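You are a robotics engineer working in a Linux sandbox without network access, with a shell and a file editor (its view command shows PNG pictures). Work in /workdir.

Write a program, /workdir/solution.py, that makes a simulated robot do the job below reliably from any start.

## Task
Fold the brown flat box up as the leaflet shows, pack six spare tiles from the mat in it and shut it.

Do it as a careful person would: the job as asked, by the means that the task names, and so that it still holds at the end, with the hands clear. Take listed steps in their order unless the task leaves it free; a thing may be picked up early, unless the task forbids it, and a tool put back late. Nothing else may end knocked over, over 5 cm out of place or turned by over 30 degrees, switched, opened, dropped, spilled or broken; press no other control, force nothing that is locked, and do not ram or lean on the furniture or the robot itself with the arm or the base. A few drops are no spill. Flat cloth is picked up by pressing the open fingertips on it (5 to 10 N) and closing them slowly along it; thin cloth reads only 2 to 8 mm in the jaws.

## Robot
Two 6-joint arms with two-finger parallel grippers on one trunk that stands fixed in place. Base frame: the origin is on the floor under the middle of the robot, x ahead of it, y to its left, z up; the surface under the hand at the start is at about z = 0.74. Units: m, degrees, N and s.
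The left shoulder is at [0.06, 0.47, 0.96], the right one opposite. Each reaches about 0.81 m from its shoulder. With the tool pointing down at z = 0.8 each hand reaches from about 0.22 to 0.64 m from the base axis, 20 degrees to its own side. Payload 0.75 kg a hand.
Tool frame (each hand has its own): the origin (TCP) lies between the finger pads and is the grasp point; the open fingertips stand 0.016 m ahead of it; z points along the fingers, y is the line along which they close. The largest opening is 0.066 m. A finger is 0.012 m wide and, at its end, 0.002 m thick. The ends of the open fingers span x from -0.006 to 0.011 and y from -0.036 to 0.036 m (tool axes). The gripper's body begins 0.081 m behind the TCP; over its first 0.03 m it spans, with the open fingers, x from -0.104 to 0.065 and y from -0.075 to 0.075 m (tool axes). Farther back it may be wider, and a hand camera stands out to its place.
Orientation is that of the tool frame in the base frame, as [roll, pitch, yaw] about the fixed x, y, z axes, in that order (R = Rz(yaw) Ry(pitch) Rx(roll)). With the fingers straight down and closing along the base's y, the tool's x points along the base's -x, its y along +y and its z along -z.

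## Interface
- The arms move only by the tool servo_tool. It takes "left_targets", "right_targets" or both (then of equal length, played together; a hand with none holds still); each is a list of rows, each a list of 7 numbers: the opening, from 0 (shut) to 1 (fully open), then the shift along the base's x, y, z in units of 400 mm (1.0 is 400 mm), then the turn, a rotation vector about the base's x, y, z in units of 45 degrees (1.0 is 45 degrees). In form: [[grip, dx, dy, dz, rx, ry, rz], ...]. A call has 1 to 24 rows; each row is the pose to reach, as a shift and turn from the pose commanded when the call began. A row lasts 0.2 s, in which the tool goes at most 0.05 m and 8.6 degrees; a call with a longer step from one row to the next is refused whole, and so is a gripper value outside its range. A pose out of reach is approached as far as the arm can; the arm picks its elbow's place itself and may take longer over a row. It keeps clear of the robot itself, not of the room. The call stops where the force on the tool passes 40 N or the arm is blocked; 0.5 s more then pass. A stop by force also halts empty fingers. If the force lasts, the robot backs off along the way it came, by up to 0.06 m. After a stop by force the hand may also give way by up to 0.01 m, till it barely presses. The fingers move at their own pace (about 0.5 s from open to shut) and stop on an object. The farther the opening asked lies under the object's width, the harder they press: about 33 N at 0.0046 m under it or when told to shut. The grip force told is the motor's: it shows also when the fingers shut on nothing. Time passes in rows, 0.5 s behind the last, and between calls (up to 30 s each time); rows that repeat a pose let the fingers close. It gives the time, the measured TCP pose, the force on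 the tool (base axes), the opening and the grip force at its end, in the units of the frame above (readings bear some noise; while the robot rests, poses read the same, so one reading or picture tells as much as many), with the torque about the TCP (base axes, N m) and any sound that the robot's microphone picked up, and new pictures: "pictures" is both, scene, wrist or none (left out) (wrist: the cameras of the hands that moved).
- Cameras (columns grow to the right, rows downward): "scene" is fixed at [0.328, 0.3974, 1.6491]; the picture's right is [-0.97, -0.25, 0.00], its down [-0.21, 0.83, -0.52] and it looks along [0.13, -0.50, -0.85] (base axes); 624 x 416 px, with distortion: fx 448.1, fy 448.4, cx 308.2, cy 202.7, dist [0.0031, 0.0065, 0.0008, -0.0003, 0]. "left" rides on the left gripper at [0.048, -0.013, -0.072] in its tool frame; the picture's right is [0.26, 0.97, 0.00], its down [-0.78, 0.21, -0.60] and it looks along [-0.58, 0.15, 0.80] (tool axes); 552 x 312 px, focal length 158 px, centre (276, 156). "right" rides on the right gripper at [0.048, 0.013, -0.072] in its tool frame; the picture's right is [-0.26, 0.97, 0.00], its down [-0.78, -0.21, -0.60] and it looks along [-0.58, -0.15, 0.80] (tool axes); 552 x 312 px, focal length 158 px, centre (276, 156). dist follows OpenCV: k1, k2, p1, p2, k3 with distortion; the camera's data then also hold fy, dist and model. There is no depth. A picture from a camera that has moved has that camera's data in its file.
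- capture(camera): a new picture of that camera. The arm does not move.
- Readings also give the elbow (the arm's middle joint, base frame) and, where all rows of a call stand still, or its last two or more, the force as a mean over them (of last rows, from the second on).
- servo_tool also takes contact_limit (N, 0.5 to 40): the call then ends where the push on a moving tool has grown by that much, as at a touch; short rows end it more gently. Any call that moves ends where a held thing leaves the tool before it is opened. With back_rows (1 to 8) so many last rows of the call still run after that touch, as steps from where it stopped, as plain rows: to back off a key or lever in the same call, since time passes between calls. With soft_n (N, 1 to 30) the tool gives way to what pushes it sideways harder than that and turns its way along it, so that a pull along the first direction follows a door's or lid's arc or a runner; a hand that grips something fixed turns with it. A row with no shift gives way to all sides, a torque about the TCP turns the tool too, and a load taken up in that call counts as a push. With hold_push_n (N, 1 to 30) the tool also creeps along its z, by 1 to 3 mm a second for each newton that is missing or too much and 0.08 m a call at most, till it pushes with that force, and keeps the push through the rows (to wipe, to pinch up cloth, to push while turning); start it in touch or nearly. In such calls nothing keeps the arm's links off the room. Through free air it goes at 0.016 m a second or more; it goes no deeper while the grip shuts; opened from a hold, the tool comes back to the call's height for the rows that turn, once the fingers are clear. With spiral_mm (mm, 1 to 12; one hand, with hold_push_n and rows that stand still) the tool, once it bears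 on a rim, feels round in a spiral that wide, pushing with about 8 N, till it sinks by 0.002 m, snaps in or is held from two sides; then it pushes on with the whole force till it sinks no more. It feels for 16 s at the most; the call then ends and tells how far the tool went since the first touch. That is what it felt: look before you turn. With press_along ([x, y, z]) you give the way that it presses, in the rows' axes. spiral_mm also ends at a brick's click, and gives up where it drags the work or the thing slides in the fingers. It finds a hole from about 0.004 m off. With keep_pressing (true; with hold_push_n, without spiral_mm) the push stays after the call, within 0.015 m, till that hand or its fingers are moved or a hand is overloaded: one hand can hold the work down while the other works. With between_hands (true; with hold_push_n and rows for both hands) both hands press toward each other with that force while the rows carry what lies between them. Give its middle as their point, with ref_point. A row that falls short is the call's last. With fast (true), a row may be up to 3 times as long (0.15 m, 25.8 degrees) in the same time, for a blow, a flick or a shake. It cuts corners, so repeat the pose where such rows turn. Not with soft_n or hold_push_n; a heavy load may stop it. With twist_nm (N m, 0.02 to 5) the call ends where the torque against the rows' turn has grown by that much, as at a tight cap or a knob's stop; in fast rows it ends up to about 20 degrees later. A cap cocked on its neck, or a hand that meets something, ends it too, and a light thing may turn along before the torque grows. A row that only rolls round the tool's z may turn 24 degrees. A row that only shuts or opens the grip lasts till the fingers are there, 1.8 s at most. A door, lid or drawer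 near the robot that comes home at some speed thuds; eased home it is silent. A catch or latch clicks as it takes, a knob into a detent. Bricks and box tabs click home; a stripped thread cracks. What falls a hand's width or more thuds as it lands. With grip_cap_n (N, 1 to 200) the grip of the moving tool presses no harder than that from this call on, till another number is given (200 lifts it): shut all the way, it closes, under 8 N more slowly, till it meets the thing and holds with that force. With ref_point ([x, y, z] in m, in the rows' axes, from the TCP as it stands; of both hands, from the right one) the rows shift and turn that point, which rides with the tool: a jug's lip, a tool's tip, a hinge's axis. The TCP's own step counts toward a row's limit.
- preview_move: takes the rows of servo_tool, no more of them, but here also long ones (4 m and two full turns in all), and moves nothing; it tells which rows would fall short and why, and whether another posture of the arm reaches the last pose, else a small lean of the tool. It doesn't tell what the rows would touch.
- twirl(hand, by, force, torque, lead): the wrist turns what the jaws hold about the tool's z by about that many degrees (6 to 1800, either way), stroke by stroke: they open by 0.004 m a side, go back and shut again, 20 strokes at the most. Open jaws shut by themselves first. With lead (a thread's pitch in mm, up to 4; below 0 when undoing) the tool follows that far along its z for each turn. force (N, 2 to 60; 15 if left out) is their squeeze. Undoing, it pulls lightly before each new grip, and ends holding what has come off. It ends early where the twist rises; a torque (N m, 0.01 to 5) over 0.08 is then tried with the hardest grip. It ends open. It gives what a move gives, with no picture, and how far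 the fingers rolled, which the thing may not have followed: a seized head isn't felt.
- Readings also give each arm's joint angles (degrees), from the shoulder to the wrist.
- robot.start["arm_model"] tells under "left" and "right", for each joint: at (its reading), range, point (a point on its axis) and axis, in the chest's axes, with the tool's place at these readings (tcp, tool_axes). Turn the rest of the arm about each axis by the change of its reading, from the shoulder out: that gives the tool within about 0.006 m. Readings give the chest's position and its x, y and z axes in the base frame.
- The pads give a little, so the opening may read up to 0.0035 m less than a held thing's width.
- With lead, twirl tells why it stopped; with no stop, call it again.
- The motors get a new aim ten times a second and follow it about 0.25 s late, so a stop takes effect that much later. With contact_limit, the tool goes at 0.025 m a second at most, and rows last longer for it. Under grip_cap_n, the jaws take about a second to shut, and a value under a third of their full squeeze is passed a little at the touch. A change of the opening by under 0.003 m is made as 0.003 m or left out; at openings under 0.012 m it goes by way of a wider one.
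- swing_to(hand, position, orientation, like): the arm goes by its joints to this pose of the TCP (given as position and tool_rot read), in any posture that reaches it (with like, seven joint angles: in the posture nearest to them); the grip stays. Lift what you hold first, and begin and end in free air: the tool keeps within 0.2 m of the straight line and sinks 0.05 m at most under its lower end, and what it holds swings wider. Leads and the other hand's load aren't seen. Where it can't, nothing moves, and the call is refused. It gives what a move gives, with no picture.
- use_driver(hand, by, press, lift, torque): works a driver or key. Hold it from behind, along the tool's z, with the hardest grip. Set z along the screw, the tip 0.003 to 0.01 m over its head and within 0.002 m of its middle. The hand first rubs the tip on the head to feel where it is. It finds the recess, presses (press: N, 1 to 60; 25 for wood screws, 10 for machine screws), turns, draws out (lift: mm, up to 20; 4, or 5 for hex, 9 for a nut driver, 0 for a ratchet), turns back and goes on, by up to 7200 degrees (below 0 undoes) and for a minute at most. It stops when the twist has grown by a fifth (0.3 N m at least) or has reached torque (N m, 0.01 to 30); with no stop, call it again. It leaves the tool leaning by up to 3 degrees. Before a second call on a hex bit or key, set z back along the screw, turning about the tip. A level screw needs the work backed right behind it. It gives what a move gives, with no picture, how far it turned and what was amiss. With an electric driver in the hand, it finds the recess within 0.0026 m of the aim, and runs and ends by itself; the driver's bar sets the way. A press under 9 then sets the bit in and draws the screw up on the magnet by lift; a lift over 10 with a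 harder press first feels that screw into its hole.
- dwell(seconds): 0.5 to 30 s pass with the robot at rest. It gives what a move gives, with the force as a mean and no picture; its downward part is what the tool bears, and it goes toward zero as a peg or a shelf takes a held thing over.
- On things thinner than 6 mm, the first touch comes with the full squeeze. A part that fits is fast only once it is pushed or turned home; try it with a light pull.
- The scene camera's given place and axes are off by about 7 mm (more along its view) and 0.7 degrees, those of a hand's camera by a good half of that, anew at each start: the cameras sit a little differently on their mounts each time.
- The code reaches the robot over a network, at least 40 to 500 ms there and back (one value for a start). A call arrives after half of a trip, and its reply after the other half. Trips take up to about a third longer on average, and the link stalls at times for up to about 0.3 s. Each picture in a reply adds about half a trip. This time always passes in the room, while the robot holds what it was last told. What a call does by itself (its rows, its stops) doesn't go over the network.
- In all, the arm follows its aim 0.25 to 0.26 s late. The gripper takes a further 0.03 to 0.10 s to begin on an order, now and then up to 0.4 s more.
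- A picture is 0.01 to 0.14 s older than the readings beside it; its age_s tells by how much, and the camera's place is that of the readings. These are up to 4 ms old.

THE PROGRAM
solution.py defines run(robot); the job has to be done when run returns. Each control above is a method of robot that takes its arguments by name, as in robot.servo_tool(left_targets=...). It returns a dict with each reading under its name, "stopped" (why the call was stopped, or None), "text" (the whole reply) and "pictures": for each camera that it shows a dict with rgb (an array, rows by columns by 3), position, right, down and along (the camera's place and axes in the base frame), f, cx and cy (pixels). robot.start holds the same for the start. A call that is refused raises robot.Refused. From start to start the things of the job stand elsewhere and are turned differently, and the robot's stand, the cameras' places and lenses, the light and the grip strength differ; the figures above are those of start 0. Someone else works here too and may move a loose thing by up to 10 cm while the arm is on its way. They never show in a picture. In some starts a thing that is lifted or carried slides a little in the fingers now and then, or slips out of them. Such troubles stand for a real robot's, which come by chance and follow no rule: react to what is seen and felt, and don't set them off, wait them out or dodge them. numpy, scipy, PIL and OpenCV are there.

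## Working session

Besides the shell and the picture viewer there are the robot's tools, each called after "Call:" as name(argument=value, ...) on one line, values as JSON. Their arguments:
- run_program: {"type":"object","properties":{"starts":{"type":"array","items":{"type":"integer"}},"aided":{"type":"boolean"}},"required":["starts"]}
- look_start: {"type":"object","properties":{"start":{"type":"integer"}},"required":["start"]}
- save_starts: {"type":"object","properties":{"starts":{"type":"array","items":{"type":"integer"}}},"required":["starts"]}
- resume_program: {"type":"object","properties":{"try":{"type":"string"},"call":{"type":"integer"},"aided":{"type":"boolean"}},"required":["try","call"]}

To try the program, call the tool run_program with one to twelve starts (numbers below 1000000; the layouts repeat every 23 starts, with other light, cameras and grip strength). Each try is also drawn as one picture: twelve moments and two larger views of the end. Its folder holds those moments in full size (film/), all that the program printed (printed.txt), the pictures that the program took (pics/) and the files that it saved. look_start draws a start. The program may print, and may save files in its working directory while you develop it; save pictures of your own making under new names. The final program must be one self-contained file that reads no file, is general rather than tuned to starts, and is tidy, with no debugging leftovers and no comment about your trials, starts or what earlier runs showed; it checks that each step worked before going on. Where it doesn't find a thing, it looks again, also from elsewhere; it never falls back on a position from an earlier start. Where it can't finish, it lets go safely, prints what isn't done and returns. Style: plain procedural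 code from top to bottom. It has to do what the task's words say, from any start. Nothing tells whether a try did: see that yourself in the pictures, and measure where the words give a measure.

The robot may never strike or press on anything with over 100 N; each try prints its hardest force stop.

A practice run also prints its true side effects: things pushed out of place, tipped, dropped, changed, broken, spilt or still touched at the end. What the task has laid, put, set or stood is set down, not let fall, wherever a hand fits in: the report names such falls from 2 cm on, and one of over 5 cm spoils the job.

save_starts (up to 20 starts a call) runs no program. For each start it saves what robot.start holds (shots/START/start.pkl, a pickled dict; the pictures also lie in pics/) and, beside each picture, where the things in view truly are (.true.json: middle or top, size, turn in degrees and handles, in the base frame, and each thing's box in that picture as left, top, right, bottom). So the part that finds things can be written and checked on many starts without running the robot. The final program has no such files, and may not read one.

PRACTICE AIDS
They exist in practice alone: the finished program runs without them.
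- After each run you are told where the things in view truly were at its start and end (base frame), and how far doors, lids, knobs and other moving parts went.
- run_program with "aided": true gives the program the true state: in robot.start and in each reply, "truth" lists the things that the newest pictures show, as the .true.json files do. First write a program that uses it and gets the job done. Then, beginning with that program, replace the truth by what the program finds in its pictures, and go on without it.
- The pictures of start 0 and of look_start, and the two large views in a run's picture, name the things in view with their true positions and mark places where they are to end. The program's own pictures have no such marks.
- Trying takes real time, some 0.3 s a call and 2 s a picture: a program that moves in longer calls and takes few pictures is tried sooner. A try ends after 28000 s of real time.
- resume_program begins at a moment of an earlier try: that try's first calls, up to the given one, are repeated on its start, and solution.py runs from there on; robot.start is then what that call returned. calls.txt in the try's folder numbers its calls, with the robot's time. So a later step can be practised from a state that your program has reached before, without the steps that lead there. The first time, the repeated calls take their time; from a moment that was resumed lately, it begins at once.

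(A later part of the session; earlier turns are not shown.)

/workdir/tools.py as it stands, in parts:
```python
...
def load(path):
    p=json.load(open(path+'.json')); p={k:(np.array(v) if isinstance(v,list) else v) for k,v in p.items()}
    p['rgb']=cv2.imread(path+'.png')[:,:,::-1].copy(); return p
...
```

View /workdir/v/a.png

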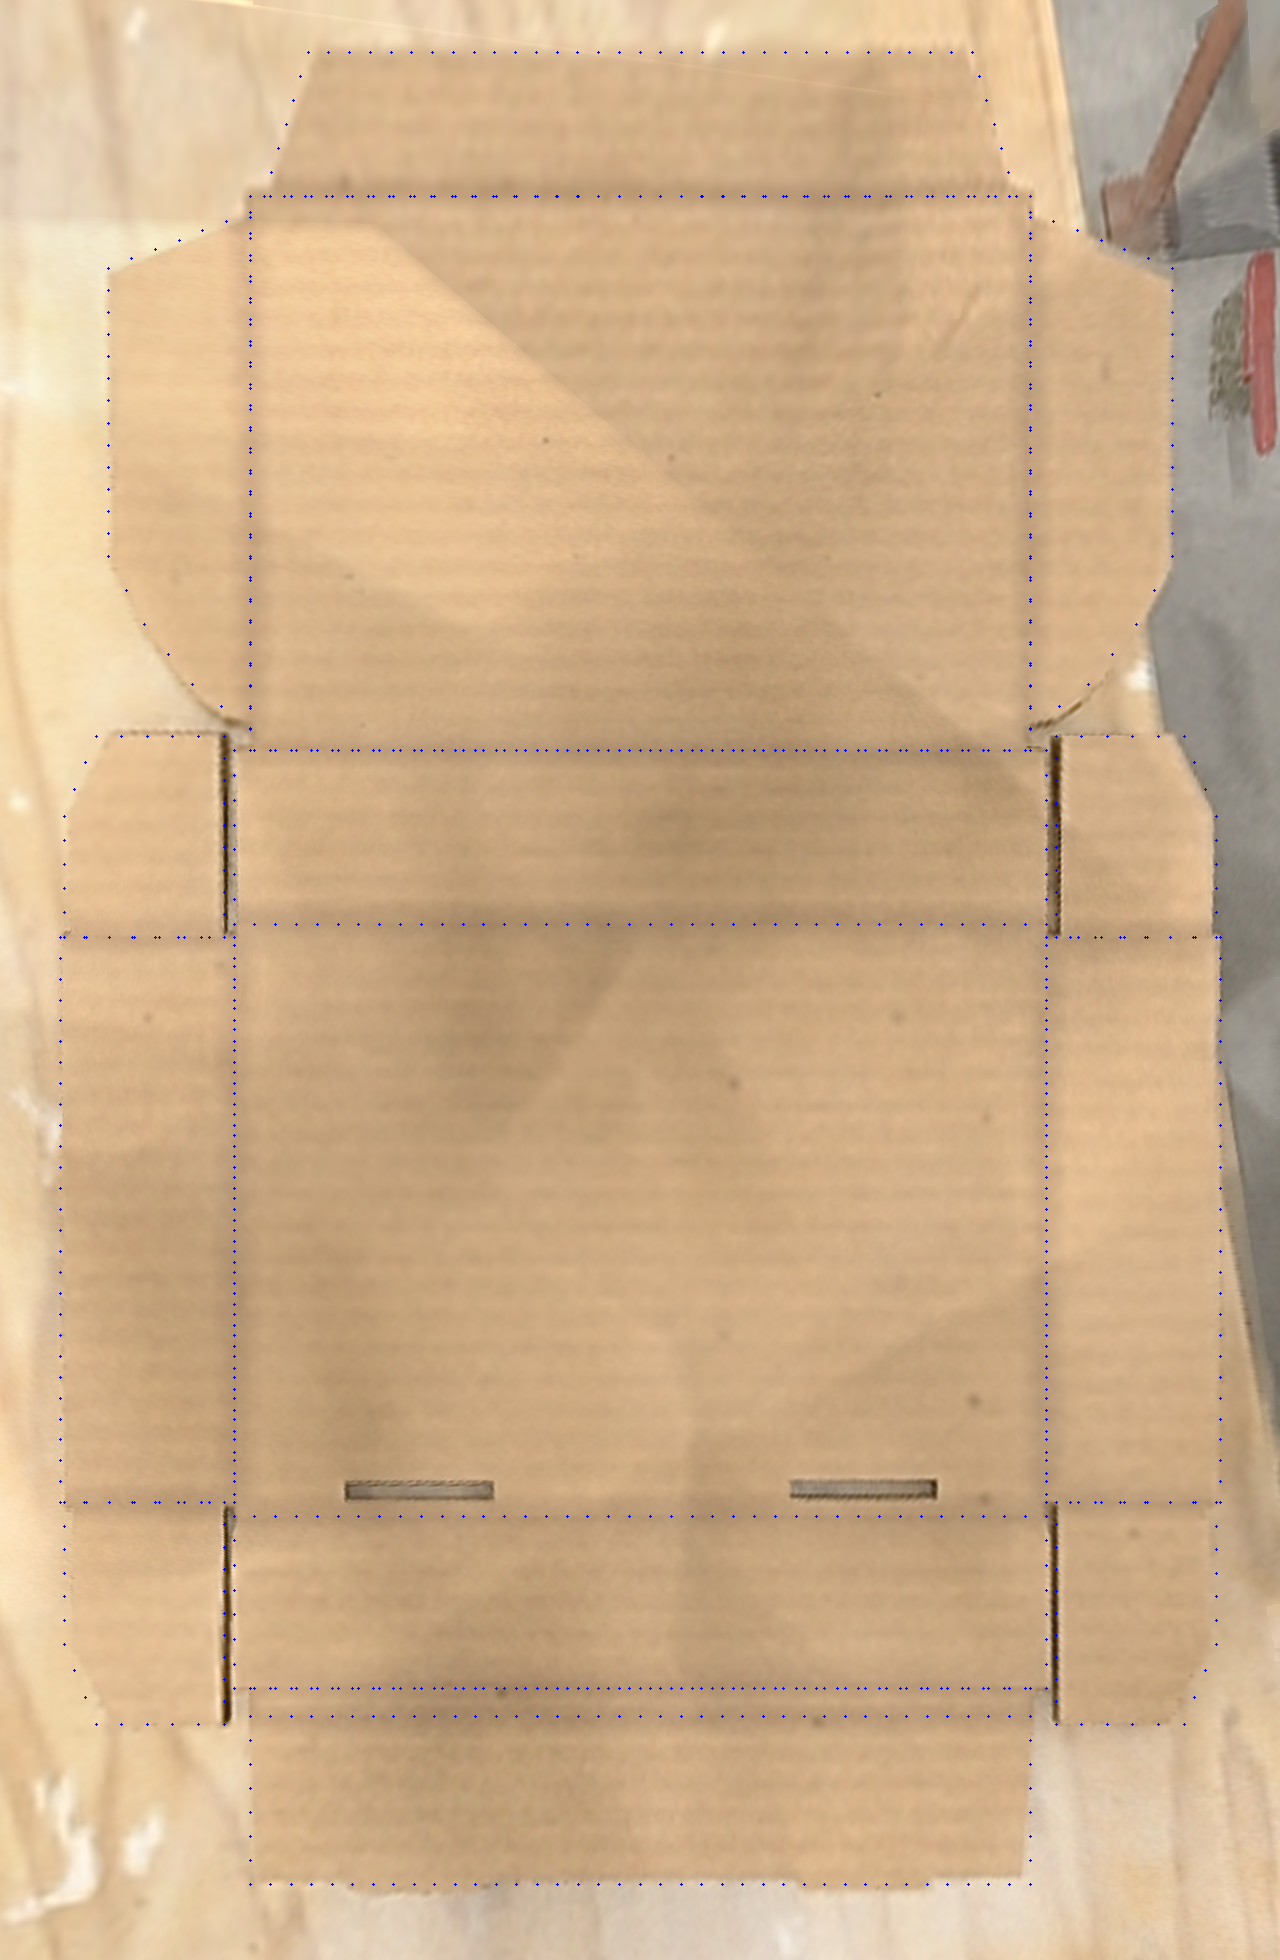

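```bash
cd /workdir && ls -la && cat kin.py && cat lib0.py
```

```text
total 9324
drwxr-xr-x  8 agent agent    4096 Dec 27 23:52 .
drwxr-xr-x 22 root  root     4096 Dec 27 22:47 ..
drwxr-xr-x  2 agent agent    4096 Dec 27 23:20 __pycache__
-rw-r--r--  1 agent agent 9442538 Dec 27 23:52 d5.pkl
-rw-r--r--  1 agent agent     955 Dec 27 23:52 dbg.py
-rw-r--r--  1 agent agent    1114 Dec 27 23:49 exp.py
-rw-r--r--  1 agent agent    1010 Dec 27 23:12 geo0.py
-rw-r--r--  1 agent agent    1287 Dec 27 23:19 kin.py
-rw-r--r--  1 agent agent    4453 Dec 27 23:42 lib0.py
-rw-r--r--  1 agent agent    1235 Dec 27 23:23 model0.py
drwxr-xr-x  2 agent agent    4096 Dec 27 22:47 pics
drwxr-xr-x 13 agent agent    4096 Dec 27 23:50 runs
-rw-r--r--  1 agent agent     840 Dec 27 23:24 sheet.py
drwxr-xr-x 25 agent agent    4096 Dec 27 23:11 shots
-rw-r--r--  1 agent agent    5567 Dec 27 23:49 solution.py
drwxr-xr-x  3 agent agent    4096 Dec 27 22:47 start0
-rw-r--r--  1 agent agent     765 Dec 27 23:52 t1.py
-rw-r--r--  1 agent agent    2325 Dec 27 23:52 t2.py
-rw-r--r--  1 agent agent     928 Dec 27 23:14 tools.py
drwxr-xr-x  2 agent agent    4096 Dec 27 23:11 v
-rw-r--r--  1 agent agent   11878 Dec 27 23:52 vis.py
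import numpy as np
from scipy.spatial.transform import Rotation as Ro
IDX=[0,1,3,4,5,6]
class Kin:
    def __init__(s,m,chest=np.array([0,0,.96])):
        s.at=np.array(m['at'])[IDX]; s.pt=np.array(m['point'])[IDX]+chest; s.ax=np.array(m['axis'])[IDX]; s.ax/=np.linalg.norm(s.ax,axis=1)[:,None]
        s.rng=np.array(m['range'])[IDX]; s.tcp=np.array(m['tcp'])+chest; s.R=Ro.from_matrix(np.array(m['tool_axes']).T).as_matrix()
    def fk(s,q):
        R=np.eye(3); t=np.zeros(3); P=[];A=[]
        Rs=Ro.from_rotvec(s.ax*np.radians(q-s.at)[:,None]).as_matrix()
        for i in range(6):
            P.append(R@s.pt[i]+t); A.append(R@s.ax[i])
            t=t+R@(s.pt[i]-Rs[i]@s.pt[i]); R=R@Rs[i]
        p=R@s.tcp+t; P=np.array(P);A=np.array(A)
        return p,R@s.R,np.vstack([np.cross(A,p-P).T,A.T]),P
    def ik(s,p,R,q,n=30):
        q=np.array(q,float)
        for i in range(n):
            p0,R0,J,_=s.fk(q); e=np.r_[p-p0,Ro.from_matrix(R@R0.T).as_rotvec()]
            if np.abs(e).max()<1e-5: break
            W=np.array([1,1,1,.2,.2,.2]); Jw=J*W[:,None]
            d=np.linalg.solve(Jw.T@Jw+1e-5*np.eye(6),Jw.T@(e*W)); d*=min(1,.5/np.abs(d).max())
            q=np.clip(q+np.degrees(d),s.rng[:,0],s.rng[:,1])
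        return q,np.linalg.norm(e[:3])+.1*np.linalg.norm(e[3:])
import numpy as np, pickle, sys
from scipy.spatial.transform import Rotation as Ro
sys.path.insert(0,'/workdir')
from kin import *
np.set_printoptions(precision=4,suppress=True,linewidth=160)
def rv(v): return Ro.from_rotvec(np.radians(v)).as_matrix()
def vr(R): return np.degrees(Ro.from_matrix(R).as_rotvec())
DOWN=np.diag([-1.,1,-1])
class Rig:
    def __init__(s,robot):
        s.robot=robot; s.r=robot.start; s.log=[]
        m=s.r.get('arm_model') or pickle.load(open('/workdir/shots/0/start.pkl','rb'))['arm_model']
        s.K={h:Kin(m[h]) for h in ('left','right')}
        s.cmd={h:s.read(h) for h in ('left','right')}; s.grip={h:min(1,s.r[h+'_finger_gap']/.066) for h in ('left','right')}
    def read(s,h): return np.array(s.r[h+'_position']),Ro.from_euler('xyz',s.r[h+'_tool_rot'],degrees=True).as_matrix()
    def q(s,h): return np.array(s.r[h+'_joint angles'])[IDX]
    def solve(s,h,p,R):
        K=s.K[h]; sg=1 if h=='left' else -1
        q1=np.degrees(np.arctan2(.47-sg*p[1],p[0]-.06)); best=None
        for q6 in (0,120,-120):
            q,e=K.ik(p,R,[q1,35,90,0,55,q6],60)
            if best is None or e<best[1]: best=(q,e)
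            if e<1e-4: break
        return best
    def joint(s,h,p,R,g=None,**kw):
        K=s.K[h]; q0,_=K.ik(*s.cmd[h],s.q(h)); q1,e=s.solve(h,np.array(p,float),R)
        if e>1e-3: print('UNREACHABLE',h,p,q1,e)
        g0=s.grip[h]; g=g0 if g is None else g
        n=int(max(2,np.ceil(np.abs(q1-q0).max()/6.5)))
        return s.play(h,[(*K.fk(q0+(q1-q0)*k/n)[:2],g0+(g-g0)*k/n) for k in range(1,n+1)],step=.045,ang=8.4,**kw)
    def play(s,h,keys,step=.02,ang=6,hold=0,**kw):
        p,R=s.cmd[h]; g=s.grip[h]; seq=[]
        for p1,R1,g1 in keys:
            v=vr(R1@R.T); n=int(max(1,np.ceil(np.linalg.norm(p1-p)/step),np.ceil(np.linalg.norm(v)/ang)))
            for k in range(1,n+1): seq.append((p+(p1-p)*k/n,rv(v*k/n)@R,g+(g1-g)*k/n))
            p,R,g=p1,R1,g1
        seq+=[seq[-1]]*hold
        pics=kw.pop('pictures',None)
        while seq:
            part,seq=seq[:20],seq[20:]
            p0,R0=s.cmd[h]
            rows=[[float(np.clip(g,0,1)),*((p-p0)/.4).tolist(),*(vr(R@R0.T)/45).tolist()] for p,R,g in part]
            k=dict(kw)
            if pics and not seq: k['pictures']=pics
            s.r=s.robot.servo_tool(**{h+'_targets':rows},**k)
            s.cmd[h]=part[-1][:2]; s.grip[h]=part[-1][2]
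            s.log.append((h,s.cmd[h],s.r))
            ex=[l for l in s.r['text'].split('\n') if not l.startswith(('left_','right_','chest','t:','left joints','right joints','stops so'))]
            if ex: print(len(s.log),ex)
            if s.r['stopped'] or 'out of reach' in s.r['text']:
                s.cmd[h]=s.read(h); break
        return s.r
    def go(s,h,p,R=None,g=None,**kw):
        return s.play(h,[(np.array(p,float),s.cmd[h][1] if R is None else R,s.grip[h] if g is None else g)],**kw)
    def dump(s): pickle.dump((s.robot.start,s.log),open('log.pkl','wb'))
    def parts(s):
        return {t['name'].replace('brown flat box','').strip():t for t in s.r.get('truth',[])}
    def show(s,h,tag=''):
        T=s.parts(); p,R=s.read(h)
        print(len(s.log),tag,'F',s.r[h+'_force'],'gap',s.r[h+'_finger_gap'],s.r[h+'_grasp_force'],
              {''.join(w[0] for w in k.split()):t['now'] for k,t in T.items() if abs(t.get('now',0))>0},(T['']['centre'],T['']['yaw'],T['']['tilt']) if '' in T else '')
def settle(s,h,p,R,n=4,tol=.0012):
    for i in range(n):
        pr,Rr=s.read(h); e=p-pr; w=vr(R@Rr.T)
        if np.linalg.norm(e)<tol and np.linalg.norm(w)<.7: break
        s.go(h,s.cmd[h][0]+e,rv(w)@s.cmd[h][1],hold=1)
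def boxframe(s):
    b=s.parts()['']; return np.array([*b['centre'][:2],.74]),rv([0,0,b['yaw']])
def tips(s,h,tipa,tipb,RB,flip=1,lean=0):
    """TCP pose and opening with the two fingertips at a and b"""
    y=(tipb-tipa); gap=np.linalg.norm(y); y=y/gap*flip
    z=np.array([0,0,-1.]); z=z-y*(z@y); z/=np.linalg.norm(z); z=rv(y*lean)@z
    R=np.c_[np.cross(y,z),y,z]
    return (tipa+tipb)/2-R@[.0025,0,.016],R,gap/.066
def orient(zdir,ydir):
    z=np.array(zdir,float); z/=np.linalg.norm(z); y=np.array(ydir,float); y=y-z*(y@z); y/=np.linalg.norm(y)
    return np.c_[np.cross(y,z),y,z]
def lean(azim,tilt,roll=0):
    """fingers point down, leaning by tilt toward azimuth azim (base, deg); roll 0: tool -x points along the azimuth/up"""
    return rv([0,0,azim])@rv([0,-tilt,0])@DOWN@rv([0,0,roll])
TIP=np.array([.0025,0,.016])
```

```bash
cd /workdir && cat vis.py && cat dbg.py && cat t2.py && cat exp.py && cat sheet.py && cat tools.py
```

```text
import cv2
import numpy as np
from scipy.ndimage import gaussian_filter1d
from scipy.spatial.transform import Rotation

MM = 0.001
THICK = 3.0


def turn(vector):
    return Rotation.from_rotvec(np.radians(vector)).as_matrix()


def frame(place=(0, 0, 0), axes=None):
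    T = np.eye(4)
    T[:3, 3] = place
    if axes is not None:
        T[:3, :3] = axes
    return T


def apply(T, points):
    return np.asarray(points) @ T[:3, :3].T + T[:3, 3]


def mirrored(half):
    return half + [(-x, y) for x, y in half[::-1]]


# name: parent, hinge point, hinge axis, outline (mm, on the flat blank)
PANELS = {
    'base': (None, None, None, mirrored([(101.5, -74), (101.5, 74)])),
    'front': ('base', (0, -74), (-1, 0), mirrored([(101.5, -117.2), (101.5, -74)])),
    'rim': ('front', (0, -117.2), (-1, 0), mirrored([(97.5, -124), (97.5, -117.2)])),
    'inner': ('rim', (0, -124), (-1, 0), mirrored([(97.5, -166), (97.5, -124)])),
    'back': ('base', (0, 74), (1, 0), mirrored([(101.5, 74), (101.5, 117.3)])),
    'lid': ('back', (0, 117.3), (1, 0), mirrored([(97.5, 117.3), (97.5, 256)])),
    'tuck': ('lid', (0, 256), (1, 0), mirrored([(94, 256), (83, 292)])),
}
for _s, _n in ((1, 'R'), (-1, 'L')):
    for _k, _p, _at, _ax, _o in (
            ('side', 'base', (101.5, 0), (0, -_s), [(101.5, -70.7), (145, -70.7), (145, 70.7), (101.5, 70.7)]),
            ('fear', 'side' + _n, (124, -70.7), (-1, 0), [(104, -126), (136, -126), (144, -106), (144, -70.7), (104, -70.7)]),
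            ('bear', 'side' + _n, (124, 70.7), (1, 0), [(104, 70.7), (144, 70.7), (144, 101), (136, 121), (104, 121)]),
            ('wing', 'lid', (97.5, 186), (0, -_s), [(97.5, 123), (112, 134), (124, 149), (133, 166), (133, 238), (97.5, 252)])):
        PANELS[_k + _n] = (_p, (_s * _at[0], _at[1]), _ax, [(_s * x, y) for x, y in _o][::_s])
NAMES = list(PANELS)


def panel_frames(angles):
    """Each panel's frame in the box frame (mm; origin on the table under the middle of the base)."""
    out = {}
    for name, (parent, at, axis, _) in PANELS.items():
        if parent is None:
            out[name] = frame((0, 0, THICK / 2))
        else:
            R = turn(np.array([*axis, 0.0]) * angles.get(name, 0.0))
            out[name] = out[parent] @ frame(np.array([*at, 0]) - R @ [*at, 0], R)
    return out


def on_hinge(name, point):
    parent, at, axis, outline = PANELS[name]
    if parent is None:
        return False
    along = np.array(outline) @ axis
    off = (np.array(outline) - at) @ (axis[1], -axis[0])
    span = along[np.abs(off) < 0.1]
    return abs((point - at) @ (axis[1], -axis[0])) < 0.1 and span.min() <= point @ axis <= span.max()


def build_pieces(length=14.0):
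    rows = []
    for index, (name, (parent, at, axis, outline)) in enumerate(PANELS.items()):
        corners = np.array(outline, float)
        for a, b in zip(corners, np.roll(corners, -1, 0)):
            size = np.linalg.norm(b - a)
            count = int(round(size / length))
            for k in range(count):
                middle = a + (b - a) * (k + 0.5) / count
                if any(on_hinge(c, middle) for c in PANELS if PANELS[c][0] == name):
                    continue
                way = (b - a) / size
                rows.append([index, on_hinge(name, middle), *middle, *way, 0.4 * size / count])
    return np.array(rows)


PIECES = build_pieces()


def project(picture, local):
    """Pixels of points given in the camera's frame."""
    depth = np.maximum(local[..., 2], 1e-3)
    x, y = local[..., 0] / depth, local[..., 1] / depth
    if picture.get('dist') is not None:
        k1, k2, p1, p2, k3 = picture['dist']
        r = np.minimum(x * x + y * y, 2.0)
        s = 1 + k1 * r + k2 * r * r + k3 * r ** 3
        x, y = x * s + 2 * p1 * x * y + p2 * (r + 2 * x * x), y * s + p1 * (r + 2 * y * y) + 2 * p2 * x * y
    return np.stack([picture['cx'] + picture['f'] * x, picture['cy'] + picture.get('fy', picture['f']) * y], -1) - 0.5


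def camera_frame(picture):
    axes = Rotation.from_matrix(np.c_[picture['right'], picture['down'], picture['along']]).as_matrix()
    return frame(np.array(picture['position']) / MM, axes)


def prepare(picture):
    """Log colours, and where the picture shows something other than the black robot."""
    rgb = picture['rgb'].astype(np.float32)
    grey = rgb.mean(2)
    dark = ((rgb[..., 0] < 0.42 * np.percentile(rgb[..., 0], 85)) | (rgb[..., 0] < 1.04 * rgb[..., 2]) & (grey < 0.6 * np.percentile(grey, 85))).astype(np.uint8)
    dark = cv2.dilate(cv2.morphologyEx(dark, cv2.MORPH_OPEN, np.ones((9, 9), np.uint8)), np.ones((7, 7), np.uint8))
    return np.dstack([np.log(rgb + 10), 1.0 - dark]).astype(np.float32)


def hidden(points, eye, frames):
    """Which points (box frame) lie behind a panel as seen from the eye."""
    out = np.zeros(len(points), bool)
    for name, T in frames.items():
        back = np.linalg.inv(T)
        p, e = apply(back, points), apply(back, eye)
        crossing = (p[:, 2] * e[2] < 0) & (np.abs(p[:, 2]) > 2.2)
        hit = p[:, :2] + (e[:2] - p[:, :2]) * (p[:, 2] / np.where(crossing, p[:, 2] - e[2], 1))[:, None]
        corners = np.array(PANELS[name][3], float)
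        ways = np.roll(corners, -1, 0) - corners
        ways /= np.linalg.norm(ways, axis=1)[:, None]
        inside = ways[:, 0] * (hit[:, None, 1] - corners[:, 1]) - ways[:, 1] * (hit[:, None, 0] - corners[:, 0])
        out |= crossing & (inside > -2).all(1)
    return out


def line_evidence(picture, image, view, angles, reach):
    """For each visible piece of a crease or edge: how much the picture looks like it, at offsets across it."""
    frames = panel_frames(angles)
    eye = np.linalg.inv(view)[:3, 3]
    index = PIECES[:, 0].astype(int)
    T = np.array([frames[n] for n in NAMES])[index]
    crease = PIECES[:, 1] > 0
    zeros = np.zeros(len(PIECES))
    flat = np.c_[PIECES[:, 2:4], zeros]
    middle = np.einsum('nij,nj->ni', T[:, :3, :3], flat) + T[:, :3, 3]
    way = np.einsum('nij,nj->ni', T[:, :3, :2], PIECES[:, 4:6])
    up = T[:, :3, 2]
    outward = np.cross(way, up)
    sight = eye - middle
    distance = np.linalg.norm(sight, axis=1)
    sight /= distance[:, None]
    facing = np.sign((sight * up).sum(1))
    pixels = lambda p: project(picture, apply(view, p))
    centre = pixels(middle)
    along = pixels(middle + way) - centre
    across = along[:, ::-1] * (1, -1) / np.maximum(np.linalg.norm(along, axis=1), 1e-9)[:, None]
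    spread = ((pixels(middle + outward) - centre) * across).sum(1)
    across *= np.where(spread < 0, -1, 1)[:, None]
    spread = np.abs(spread)
    rim = np.abs(((pixels(middle + up) - centre) * across).sum(1)) * THICK * ((sight * outward).sum(1) > 0)
    band = ~crease & (rim > 0.8)
    flat[:, 2] = np.where(band, 0, facing * THICK / 2)
    middle = middle + up * flat[:, 2:]
    centre = pixels(middle)
    depth = apply(view, middle)[:, 2]
    height, width = image.shape[:2]
    keep = ((depth > 15) & (centre[:, 0] > 3) & (centre[:, 0] < width - 4) & (centre[:, 1] > 3) & (centre[:, 1] < height - 4)
            & ~hidden(middle, eye, frames) & (band | (spread > 0.25)))
    step = np.maximum(0.5, 0.5 * picture['f'] / np.maximum(depth, 15))
    half = int(reach / 0.5) + 12
    offsets = np.arange(-half, half + 1)
    grid = (centre[keep, None, None] + along[keep, None, None] * (PIECES[keep, 6, None] * np.linspace(-1, 1, 9))[:, None, :, None]
            + across[keep, None, None] * (step[keep, None] * offsets)[:, :, None, None]).astype(np.float32)
    if not keep.any():
        return None
    strips = cv2.remap(image, grid.reshape(len(grid), -1, 2), None, cv2.INTER_LINEAR).reshape(len(grid), -1, 9, 4).mean(2)
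    scores = []
    for strip, is_crease, is_band, px, wide, thick in zip(strips, crease[keep], band[keep], step[keep], spread[keep], rim[keep]):
        grey = strip[:, :3].mean(1)
        if is_crease:
            sigma = max(1.9 * wide, 1.0) / px
            score = gaussian_filter1d(grey, sigma, order=2, truncate=6) * sigma ** 2 / 0.02
        elif is_band:
            sigma = max(0.5 * thick, 0.8) / px
            score = gaussian_filter1d(grey, sigma, order=2, truncate=6) * sigma ** 2 / 0.08
        else:
            sigma = max(0.9 / px, 1.0)
            score = np.linalg.norm(gaussian_filter1d(strip[:, :3], sigma, axis=0, order=1), axis=1) * sigma / 0.08
        seen = cv2.erode(strip[:, 3:], np.ones((2 * int(2 * sigma) + 1, 1), np.uint8))[:, 0] > 0.99
        score = np.maximum(score, 0)
        scores.append(np.where(seen, score / np.sqrt(1 + score ** 2), np.nan))
    return dict(index=index[keep], flat=flat[keep], centre=centre[keep], across=across[keep], step=step[keep],
                score=np.array(scores), offsets=offsets, crease=crease[keep], band=band[keep])


def piece_offsets(picture, view, angles, found):
    frames = panel_frames(angles)
    T = np.array([view @ frames[n] for n in NAMES])[found['index']]
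    local = np.einsum('nij,nj->ni', T[:, :3, :3], found['flat']) + T[:, :3, 3]
    return ((project(picture, local) - found['centre']) * found['across']).sum(1) / found['step']


def fit_lines(picture, image, model, covariance, reach=24.0):
    """The parameters (prior: zero mean, this covariance) at which model(parameters) = (view, angles) suits the picture best."""
    count = len(covariance)
    prior = np.linalg.inv(covariance)
    x = np.zeros(count)
    rng = np.random.default_rng(0)
    for stage, span in enumerate((reach, min(reach, 10.0), 4.0)):
        found = line_evidence(picture, image, *model(x), span)
        if found is None:
            return None
        steps = 0.02 * np.sqrt(np.diag(covariance))
        J = np.array([piece_offsets(picture, *model(x + e), found) / e.sum() for e in np.diag(steps)]).T
        offsets, seen = found['offsets'], ~np.isnan(found['score'])
        score = np.where(seen, found['score'], 0.15)
        rows = np.arange(len(J))
        tries = np.zeros((1, count))
        for blur in ((7, 5, 3, 2), (4, 2.5, 1.5), (1.5, 1))[stage]:
            smooth = gaussian_filter1d(score, blur, axis=1, mode='constant', cval=0.15)
            smooth = smooth - gaussian_filter1d(score, 3 * blur + 4, axis=1, mode='constant', cval=0.15) * 0.7
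            local = np.linalg.inv(prior + J.T @ J / len(J) * count / (2.0 * blur) ** 2)
            if stage == 0 and len(tries) == 1:
                tries = rng.multivariate_normal(-x, 1.5 * covariance, 4000)
            for _ in range(3):
                tries = np.vstack([tries, tries[rng.integers(len(tries), size=1200)]
                                   + rng.multivariate_normal(np.zeros(count), local, 1200) * rng.uniform(0.2, 1, (1200, 1))])
                at = np.clip(np.rint(tries @ J.T).astype(int) - offsets[0], 0, len(offsets) - 1)
                value = smooth[rows, at].sum(1) - 0.12 * np.einsum('ni,ij,nj->n', tries + x, prior, tries + x)
                tries = tries[np.argsort(-value)[:40 if stage == 0 else 12]]
        dx = tries[0]
        if stage == 2:
            for width in (3, 2.5, 2, 2):
                belief = np.where(seen, score, 0) ** 4 * np.exp(-0.5 * ((offsets - (J @ dx)[:, None]) / width) ** 2)
                mass = belief.sum(1)
                peak = (belief * offsets).sum(1) / (mass + 1e-9)
                weight = mass / (mass + 0.15) / 1.5 ** 2
                information = (J.T * weight) @ J
                dx = np.linalg.solve(prior + information, (J.T * weight) @ peak - prior @ x)
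        x = x + dx
    at = np.clip(np.rint(J @ dx).astype(int) - offsets[0], 0, len(offsets) - 1)
    usable = seen[rows, at]
    return dict(x=x, information=information, spread=np.linalg.inv(prior + information), used=int(usable.sum()),
                quality=float(score[rows, at][usable].mean()) if usable.any() else 0.0, found=found, hit=np.where(usable, score[rows, at], np.nan),
                residual=(peak - J @ dx), weight=weight)
from vis import *
from tools import load,save
def draw(p,view,angles={},sc=1,col=(0,0,255),im=None):
    if im is None: im=cv2.resize(p['rgb'],None,fx=sc,fy=sc,interpolation=cv2.INTER_CUBIC)
    F=panel_frames(angles); eye=np.linalg.inv(view)[:3,3]
    for n,T in F.items():
        c=np.array(PANELS[n][3],float); z=1.5*np.sign(apply(np.linalg.inv(T),eye)[2])
        for a,b in zip(c,np.roll(c,-1,0)):
            P=np.linspace(a,b,max(2,int(np.linalg.norm(b-a)/4))); P=apply(T,np.c_[P,np.full(len(P),z)]); L=apply(view,P)
            for u in project(p,L[(L[:,2]>15)&~hidden(P,eye,F)]):
                if np.abs(u).max()<3000: cv2.circle(im,tuple(np.int32(np.rint((u+.5)*sc-.5))),0 if sc==1 else 1,col,-1)
    return im
def grid(o,n=3,name='v/a.png'):
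    o=list(o)
    while len(o)%n: o.append(o[0]*0)
    save(name,np.vstack([np.hstack(o[i:i+n]) for i in range(0,len(o),n)]))
def boxT(c,yaw): return frame([c[0]*1000,c[1]*1000,740],turn([0,0,yaw]))
from dbg import *
from kin import *
import pickle
from scipy.optimize import least_squares
np.set_printoptions(precision=2,suppress=True,linewidth=200)
D=pickle.load(open('d5.pkl','rb'))
X,Y=np.meshgrid(np.arange(-160,160,.25),np.arange(305,-185,-.25)); P=np.dstack([X,Y,X*0+3]); acc=0;W=0
for r,view,f in D:
    p=r['pictures']['right']; im=prepare(p); L=apply(view,P); u=project(p,L).astype(np.float32)
    s=cv2.remap(im,u,None,cv2.INTER_CUBIC); w=(s[...,3]>.99)*(L[...,2]>10)*(100/np.linalg.norm(L,axis=2))**6
    m=cv2.erode((w>0).astype(np.uint8),np.ones((9,9))); w=w*cv2.GaussianBlur(m.astype(np.float32),(0,0),10)**4*m
    acc=acc+s[...,:3]*w[...,None]; W=W+w
M=np.clip(np.exp(acc/(W[...,None]+1e-12))-10,0,255).astype(np.uint8)
for n in PANELS:
    c=np.array(PANELS[n][3],float)
    for a,b in zip(c,np.roll(c,-1,0)):
        for q in np.linspace(a,b,max(2,int(np.linalg.norm(b-a)/5))): cv2.circle(M,(int((q[0]+160)*4),int((305-q[1])*4)),1,(0,0,255),-1)
save('v/a.png',M[:,:])
st=pickle.load(open('shots/0/start.pkl','rb')); K=Kin(st['arm_model']['right']); B=boxT((.436,-.271),171)
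def res(z,full=False):
    out=[]
    for r,view,f in D:
        q=np.array(r['right_joint angles'])[IDX]; p=r['pictures']['right']
        T=frame(np.array(r['right_position'])*1000,Rotation.from_euler('xyz',r['right_tool_rot'],degrees=True).as_matrix())
        mount=np.linalg.inv(T)@camera_frame(p)
        p0,R0,J,Pj=K.fk(q)
        com=[p0+R0@[-.02,0,-.12]]
        g=np.array([np.cross(com[0]-Pj[i],[0,0,-1])@J[3:,i] for i in range(6)]); g/=np.array([1,.4,.3,.1,.1,.02])
        dq=z[:6]+z[15:21]*g+z[21:27]*np.tanh(g*8)
        d=J@np.radians(dq); Tt=frame(T[:3,3]+d[:3]*1000,turn(np.degrees(d[3:]))@T[:3,:3])
        Ct=Tt@mount@frame(z[6:9],turn(z[9:12])); Cm=B@frame([z[12],z[13],0],turn([0,0,z[14]]))@np.linalg.inv(view)
        E=Cm@np.linalg.inv(Ct); e=np.r_[apply(E,T[:3,3])-T[:3,3],np.degrees(Rotation.from_matrix(E[:3,:3]).as_rotvec())]
        out.append(e/[1,1,1,.35,.35,.35] if not full else e)
    return np.array(out) if full else np.r_[np.concatenate(out),z/sig]
for a,b in((1e-3,1e-3),(1,1e-3),(1,1)):
    sig=np.r_[[2]*6,[3]*3,[.5]*3,.5,.5,.4,[a]*6,[b]*6]
    z=least_squares(res,np.zeros(27),x_scale=sig).x; print(z[:6],z[6:12],z[12:15],z[15:21],z[21:]); print('rms',res(z,True).std(0))
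print(res(z,True))
def run(robot):
    s=Rig(robot); h='right'
    c,RB=boxframe(s); B=lambda x,y,z: c+RB@np.array([x,y,z])/1000
    s.go('left',[.3,.4,1.0],DOWN,step=.04)
    def T(xi,zi,gap,ang,dz=0):
        a=np.radians(ang); return tips(s,h,B(xi,0,zi+dz),B(xi+gap*np.cos(a),0,zi+dz+gap*np.sin(a)),RB,-1)
    p,R,g=T(92,3,66,-4,8)
    s.joint(h,p+[0,0,.05],R,g); s.go(h,p,R); settle(s,h,p,R); off=s.cmd[h][0]-p; oR=s.cmd[h][1]@R.T
    def M(*a,g=None,f=6,**k):
        p,R,g0=T(*a,8)
        if f: k.update(hold_push_n=f,press_along=[0,0,-1])
        s.play(h,[(p+off,oR@R,g0 if g is None else g/66)],step=.003,ang=3,hold=2,**k)
        pr,Rr=s.read(h); s.show(h,str(a)+str(np.round((pr+Rr@[.0025,s.r[h+'_finger_gap']/2,.016]-c)@RB*1000)))
    M(92,3,66,-4,grip_cap_n=16,f=8)
    M(92,3,66,-4,f=8)
    M(94,3,44,-4,g=30,f=8)
    M(94,3,44,-4,g=30,f=0,pictures='wrist')
    M(94,3,44,0,g=30,f=0)
    M(95,3,43,5,g=30,f=0)
    M(96,3,42,15,g=30,f=0)
    M(96,3,42,30,g=30,f=8)
    M(96,3,42,45,g=30,pictures='both')
    M(96,3,42,52,g=30)
    M(96,3,60,45,g=60,pictures='wrist')
    M(90,3,60,0,g=60,pictures='wrist')
    s.dump()
import sys,glob,cv2,numpy as np
run=sorted(glob.glob('runs/%03d_*'%int(sys.argv[1])))[-1] if sys.argv[1]!='l' else sorted(glob.glob('runs/*'))[-1]
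pat=sys.argv[2] if len(sys.argv)>2 else '*'
lo=int(sys.argv[3]) if len(sys.argv)>3 else 1; hi=int(sys.argv[4]) if len(sys.argv)>4 else 9999
f=[x for x in sorted(glob.glob(run+'/pics/*_%s.png'%pat),key=lambda x:int(x.split('/')[-1].split('_')[0])) if lo<=int(x.split('/')[-1].split('_')[0])<=hi][:12]
o=[]
for x in f:
    im=cv2.imread(x); im=cv2.resize(im,(552,312)) if im.shape[0]==312 else cv2.copyMakeBorder(cv2.resize(im,(468,312),interpolation=cv2.INTER_AREA),0,0,42,42,0)
    cv2.putText(im,x.split('/')[-1][:-4],(3,18),0,.6,(255,0,0),2); o.append(im)
while len(o)%3: o.append(o[0]*0)
cv2.imwrite('v/a.png',np.vstack([np.hstack(o[i:i+3]) for i in range(0,len(o),3)])); print(run,len(f))
import json,pickle,cv2,numpy as np
def load(path):
    p=json.load(open(path+'.json')); p={k:(np.array(v) if isinstance(v,list) else v) for k,v in p.items()}
    p['rgb']=cv2.imread(path+'.png')[:,:,::-1].copy(); return p
def proj(p,P):
    d=np.asarray(P)-p['position']; z=d@p['along']; x=d@p['right']/z; y=d@p['down']/z
    if 'dist' in p:
        k1,k2,p1,p2,k3=p['dist']; r=x*x+y*y; s=1+k1*r+k2*r*r+k3*r**3
        x,y=x*s+2*p1*x*y+p2*(r+2*x*x),y*s+p1*(r+2*y*y)+2*p2*x*y
    return np.stack([p['cx']+p['f']*x,p['cy']+p.get('fy',p['f'])*y],-1)
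def top(p,c,yaw,xr=(-.17,.17),yr=(-.2,.32),res=.0005,z=.743):
    X,Y=np.meshgrid(np.arange(*xr,res),np.arange(yr[1],yr[0],-res)); y=np.radians(yaw)
    P=np.stack([c[0]+X*np.cos(y)-Y*np.sin(y),c[1]+X*np.sin(y)+Y*np.cos(y),X*0+z],-1)
    u=proj(p,P).astype(np.float32)-.5
    return cv2.remap(p['rgb'],u[...,0],u[...,1],cv2.INTER_CUBIC)
def save(n,im): cv2.imwrite(n,im[:,:,::-1])
```

View /workdir/start0/pics/000_scene.png

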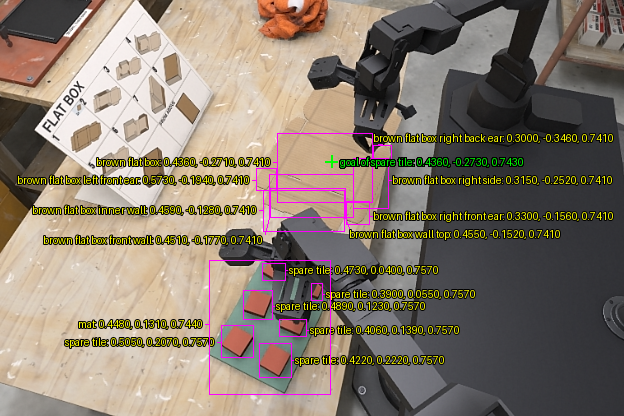

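```bash
cd /workdir && ls runs runs/007* runs/007*/film v pics && python3 -c "
import pickle
s=pickle.load(open('shots/0/start.pkl','rb')); print(s.keys()); print(s['text'][:1500]); print(s['arm_model']['right'])
" && cat shots/0/pics/*scene*.true.json | head -c 5000
```

```text
pics:

runs:
003_start0
004_start0
005_start0
006_start0
007_start0
008_start0
009_start17
010_start17
011_start17
012_start17
013_start17

runs/007_start0:
calls.txt
film
film.png
log.pkl
pics
printed.txt
solution.py

runs/007_start0/film:
00_0s.png
01_7s.png
02_7s.png
03_12s.png
04_18s.png
05_18s.png
06_24s.png
07_24s.png
08_30s.png
09_35s.png
10_35s.png
11_39s.png

v:
a.png
b.png
sc0.png
sc1.png
sc2.png
sc3.png
dict_keys(['stopped', 'text', 't', 'left_position', 'left_tool_rot', 'left_force', 'left_ft_torque', 'left_finger_gap', 'left_grasp_force', 'left_joint angles', 'left_elbow', 'right_position', 'right_tool_rot', 'right_force', 'right_ft_torque', 'right_finger_gap', 'right_grasp_force', 'right_joint angles', 'right_elbow', 'chest position', 'chest axes', 'pictures', 'arm_model'])
t: 0.0
left_position: [0.3876, 0.156, 0.977]
left_tool_rot: [179.6, -0.5, 179.9]
left_force: [-0.2, 1.1, 0.8]
left_ft_torque: [-0.01, 0.02, -0.02]
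left_finger_gap: 0.066
left_grasp_force: 0.1
left_joint angles: [43.7, 20.2, 0.0, 78.3, 0.0, 82.2, 43.6]
left_elbow: [0.175, 0.3599, 1.2211]
right_position: [0.3301, -0.1284, 1.0581]
right_tool_rot: [-179.5, -0.5, -179.8]
right_force: [0.2, -0.5, 0.3]
right_ft_torque: [-0.02, 0.02, 0.0]
right_finger_gap: 0.066
right_grasp_force: 0.0
right_joint angles: [51.6, 15.9, 0.0, 69.3, 0.1, 95.6, 51.4]
right_elbow: [0.1461, -0.3612, 1.2321]
chest position: [0.0, 0.0001, 0.9601]
chest axes: [[1.0, -0.0004, 0.0], [0.0004, 1.0, 0.0], [0.0, 0.0, 1.0]]
{'at': [51.63, 15.86, 0.0, 69.27, 0.11, 95.56, 51.41], 'range': [[-175.0, 175.0], [-104.0, 70.0], [0.0, 0.0], [2.0, 178.0], [-175.0, 175.0], [-105.0, 126.0], [-175.0, 175.0]], 'point': [[0.06, -0.47, -0.0481], [0.06, -0.47, 0.0], [0.06, -0.47, 0.0], [0.1465, -0.3608, 0.2723], [0.2702, -0.2046, 0.2893], [0.332, -0.1265, 0.2978], [0.3311, -0.1273, 0.193]], 'axis': [[0.0, 0.0, 1.0], [-0.784, 0.6208, 0.0], [0.0, 0.0, 0.0], [-0.784, 0.6208, 0.0], [0.6185, 0.7812, 0.0849], [-0.7841, 0.6206, 0.0018], [-0.0089, -0.0083, -0.9999]], 'slides': [False, False, False, False, False, False, False], 'tcp': [0.3303, -0.1281, 0.098], 'tool_axes': [[-1.0, -0.0032, 0.0082], [-0.0032, 1.0, -0.0083], [-0.0081, -0.0083, -0.9999]]}
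{"time_s": 0.0, "things": [{"name": "brown flat box", "centre": [0.436, -0.271, 0.741], "size": [0.203, 0.148, 0.003], "yaw": 171.0, "tilt": 0, "foot_top_z": [0.74, 0.743], "box": [277, 133, 372, 202]}, {"name": "spare tile", "centre": [0.39, 0.055, 0.757], "size": [0.045, 0.045, 0.018], "yaw": -7.0, "tilt": 0, "foot_top_z": [0.748, 0.766], "box": [311, 283, 322, 300]}, {"name": "brown flat box inside", "top": [0.436, -0.273, 0.743], "size": [0.176, 0.111], "yaw": 171.0}, {"name": "spare tile", "centre": [0.473, 0.04, 0.757], "size": [0.045, 0.045, 0.018], "yaw": -17.0, "tilt": 0, "foot_top_z": [0.748, 0.766], "box": [262, 263, 285, 280]}, {"name": "spare tile", "centre": [0.489, 0.123, 0.757], "size": [0.045, 0.045, 0.018], "yaw": -4.0, "tilt": 0, "foot_top_z": [0.748, 0.766], "box": [243, 290, 272, 319]}, {"name": "spare tile", "centre": [0.505, 0.207, 0.757], "size": [0.045, 0.045, 0.018], "yaw": -16.0, "tilt": 0, "foot_top_z": [0.748, 0.766], "box": [221, 325, 253, 357]}, {"name": "spare tile", "centre": [0.406, 0.139, 0.757], "size": [0.045, 0.045, 0.018], "yaw": -9.0, "tilt": 0, "foot_top_z": [0.748, 0.766], "box": [279, 319, 306, 336]}, {"name": "spare tile", "centre": [0.422, 0.222, 0.757], "size": [0.045, 0.045, 0.018], "yaw": -14.0, "tilt": 0, "foot_top_z": [0.748, 0.766], "box": [259, 343, 291, 377]}, {"name": "mat", "centre": [0.448, 0.131, 0.744], "size": [0.17, 0.26, 0.008], "yaw": -11.0, "tilt": 0, "foot_top_z": [0.74, 0.748], "box": [209, 260, 330, 394]}, {"name": "brown flat box right front ear", "centre": [0.33, -0.156, 0.741], "handles": [[0.337, -0.136, 0.741]], "moves": "turns", "axis": [0.99, -0.15, 0.0], "pivot": [0.325, -0.182, 0.741], "now": -0.0, "shut_open": [90.0, 0.0], "box": [346, 201, 369, 224]}, {"name": "brown flat box right side", "centre":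 [0.315, -0.252, 0.741], "moves": "turns", "axis": [0.15, 0.99, 0.0], "pivot": [0.336, -0.255, 0.741], "now": 0.0, "shut_open": [90.0, 0.0], "box": [353, 158, 388, 208]}, {"name": "brown flat box wall top", "centre": [0.455, -0.152, 0.741], "moves": "turns", "axis": [0.99, -0.15, 0.0], "pivot": [0.454, -0.156, 0.741], "now": -0.0, "shut_open": [90.0, 0.0], "box": [270, 188, 345, 217]}, {"name": "brown flat box inner wall", "centre": [0.459, -0.128, 0.741], "handles": [[0.461, -0.115, 0.741]], "moves": "turns", "axis": [0.99, -0.15, 0.0], "pivot": [0.455, -0.149, 0.741], "now": 0.0, "shut_open": [90.0, 0.0], "box": [263, 190, 344, 231]}, {"name": "brown flat box front wall", "centre": [0.451, -0.177, 0.741], "moves": "turns", "axis": [0.99, -0.15, 0.0], "pivot": [0.448, -0.198, 0.741], "now": -0.0, "shut_open": [90.0, 0.0], "box": [269, 174, 353, 217]}, {"name": "brown flat box right back ear", "centre": [0.3, -0.346, 0.741], "handles": [[0.301, -0.365, 0.741]], "moves": "turns", "axis": [-0.99, 0.15, 0.0], "pivot": [0.303, -0.322, 0.741], "now": 0.0, "shut_open": [90.0, 0.0], "box": [373, 145, 391, 163]}, {"name": "brown flat box left front ear", "centre": [0.573, -0.194, 0.741], "handles": [[0.567, -0.172, 0.741]], "moves": "turns", "axis": [0.99, -0.15, 0.0], "pivot": [0.569, -0.221, 0.741], "now": -0.0, "shut_open": [90.0, 0.0], "box": [256, 168, 276, 190]}]}
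```

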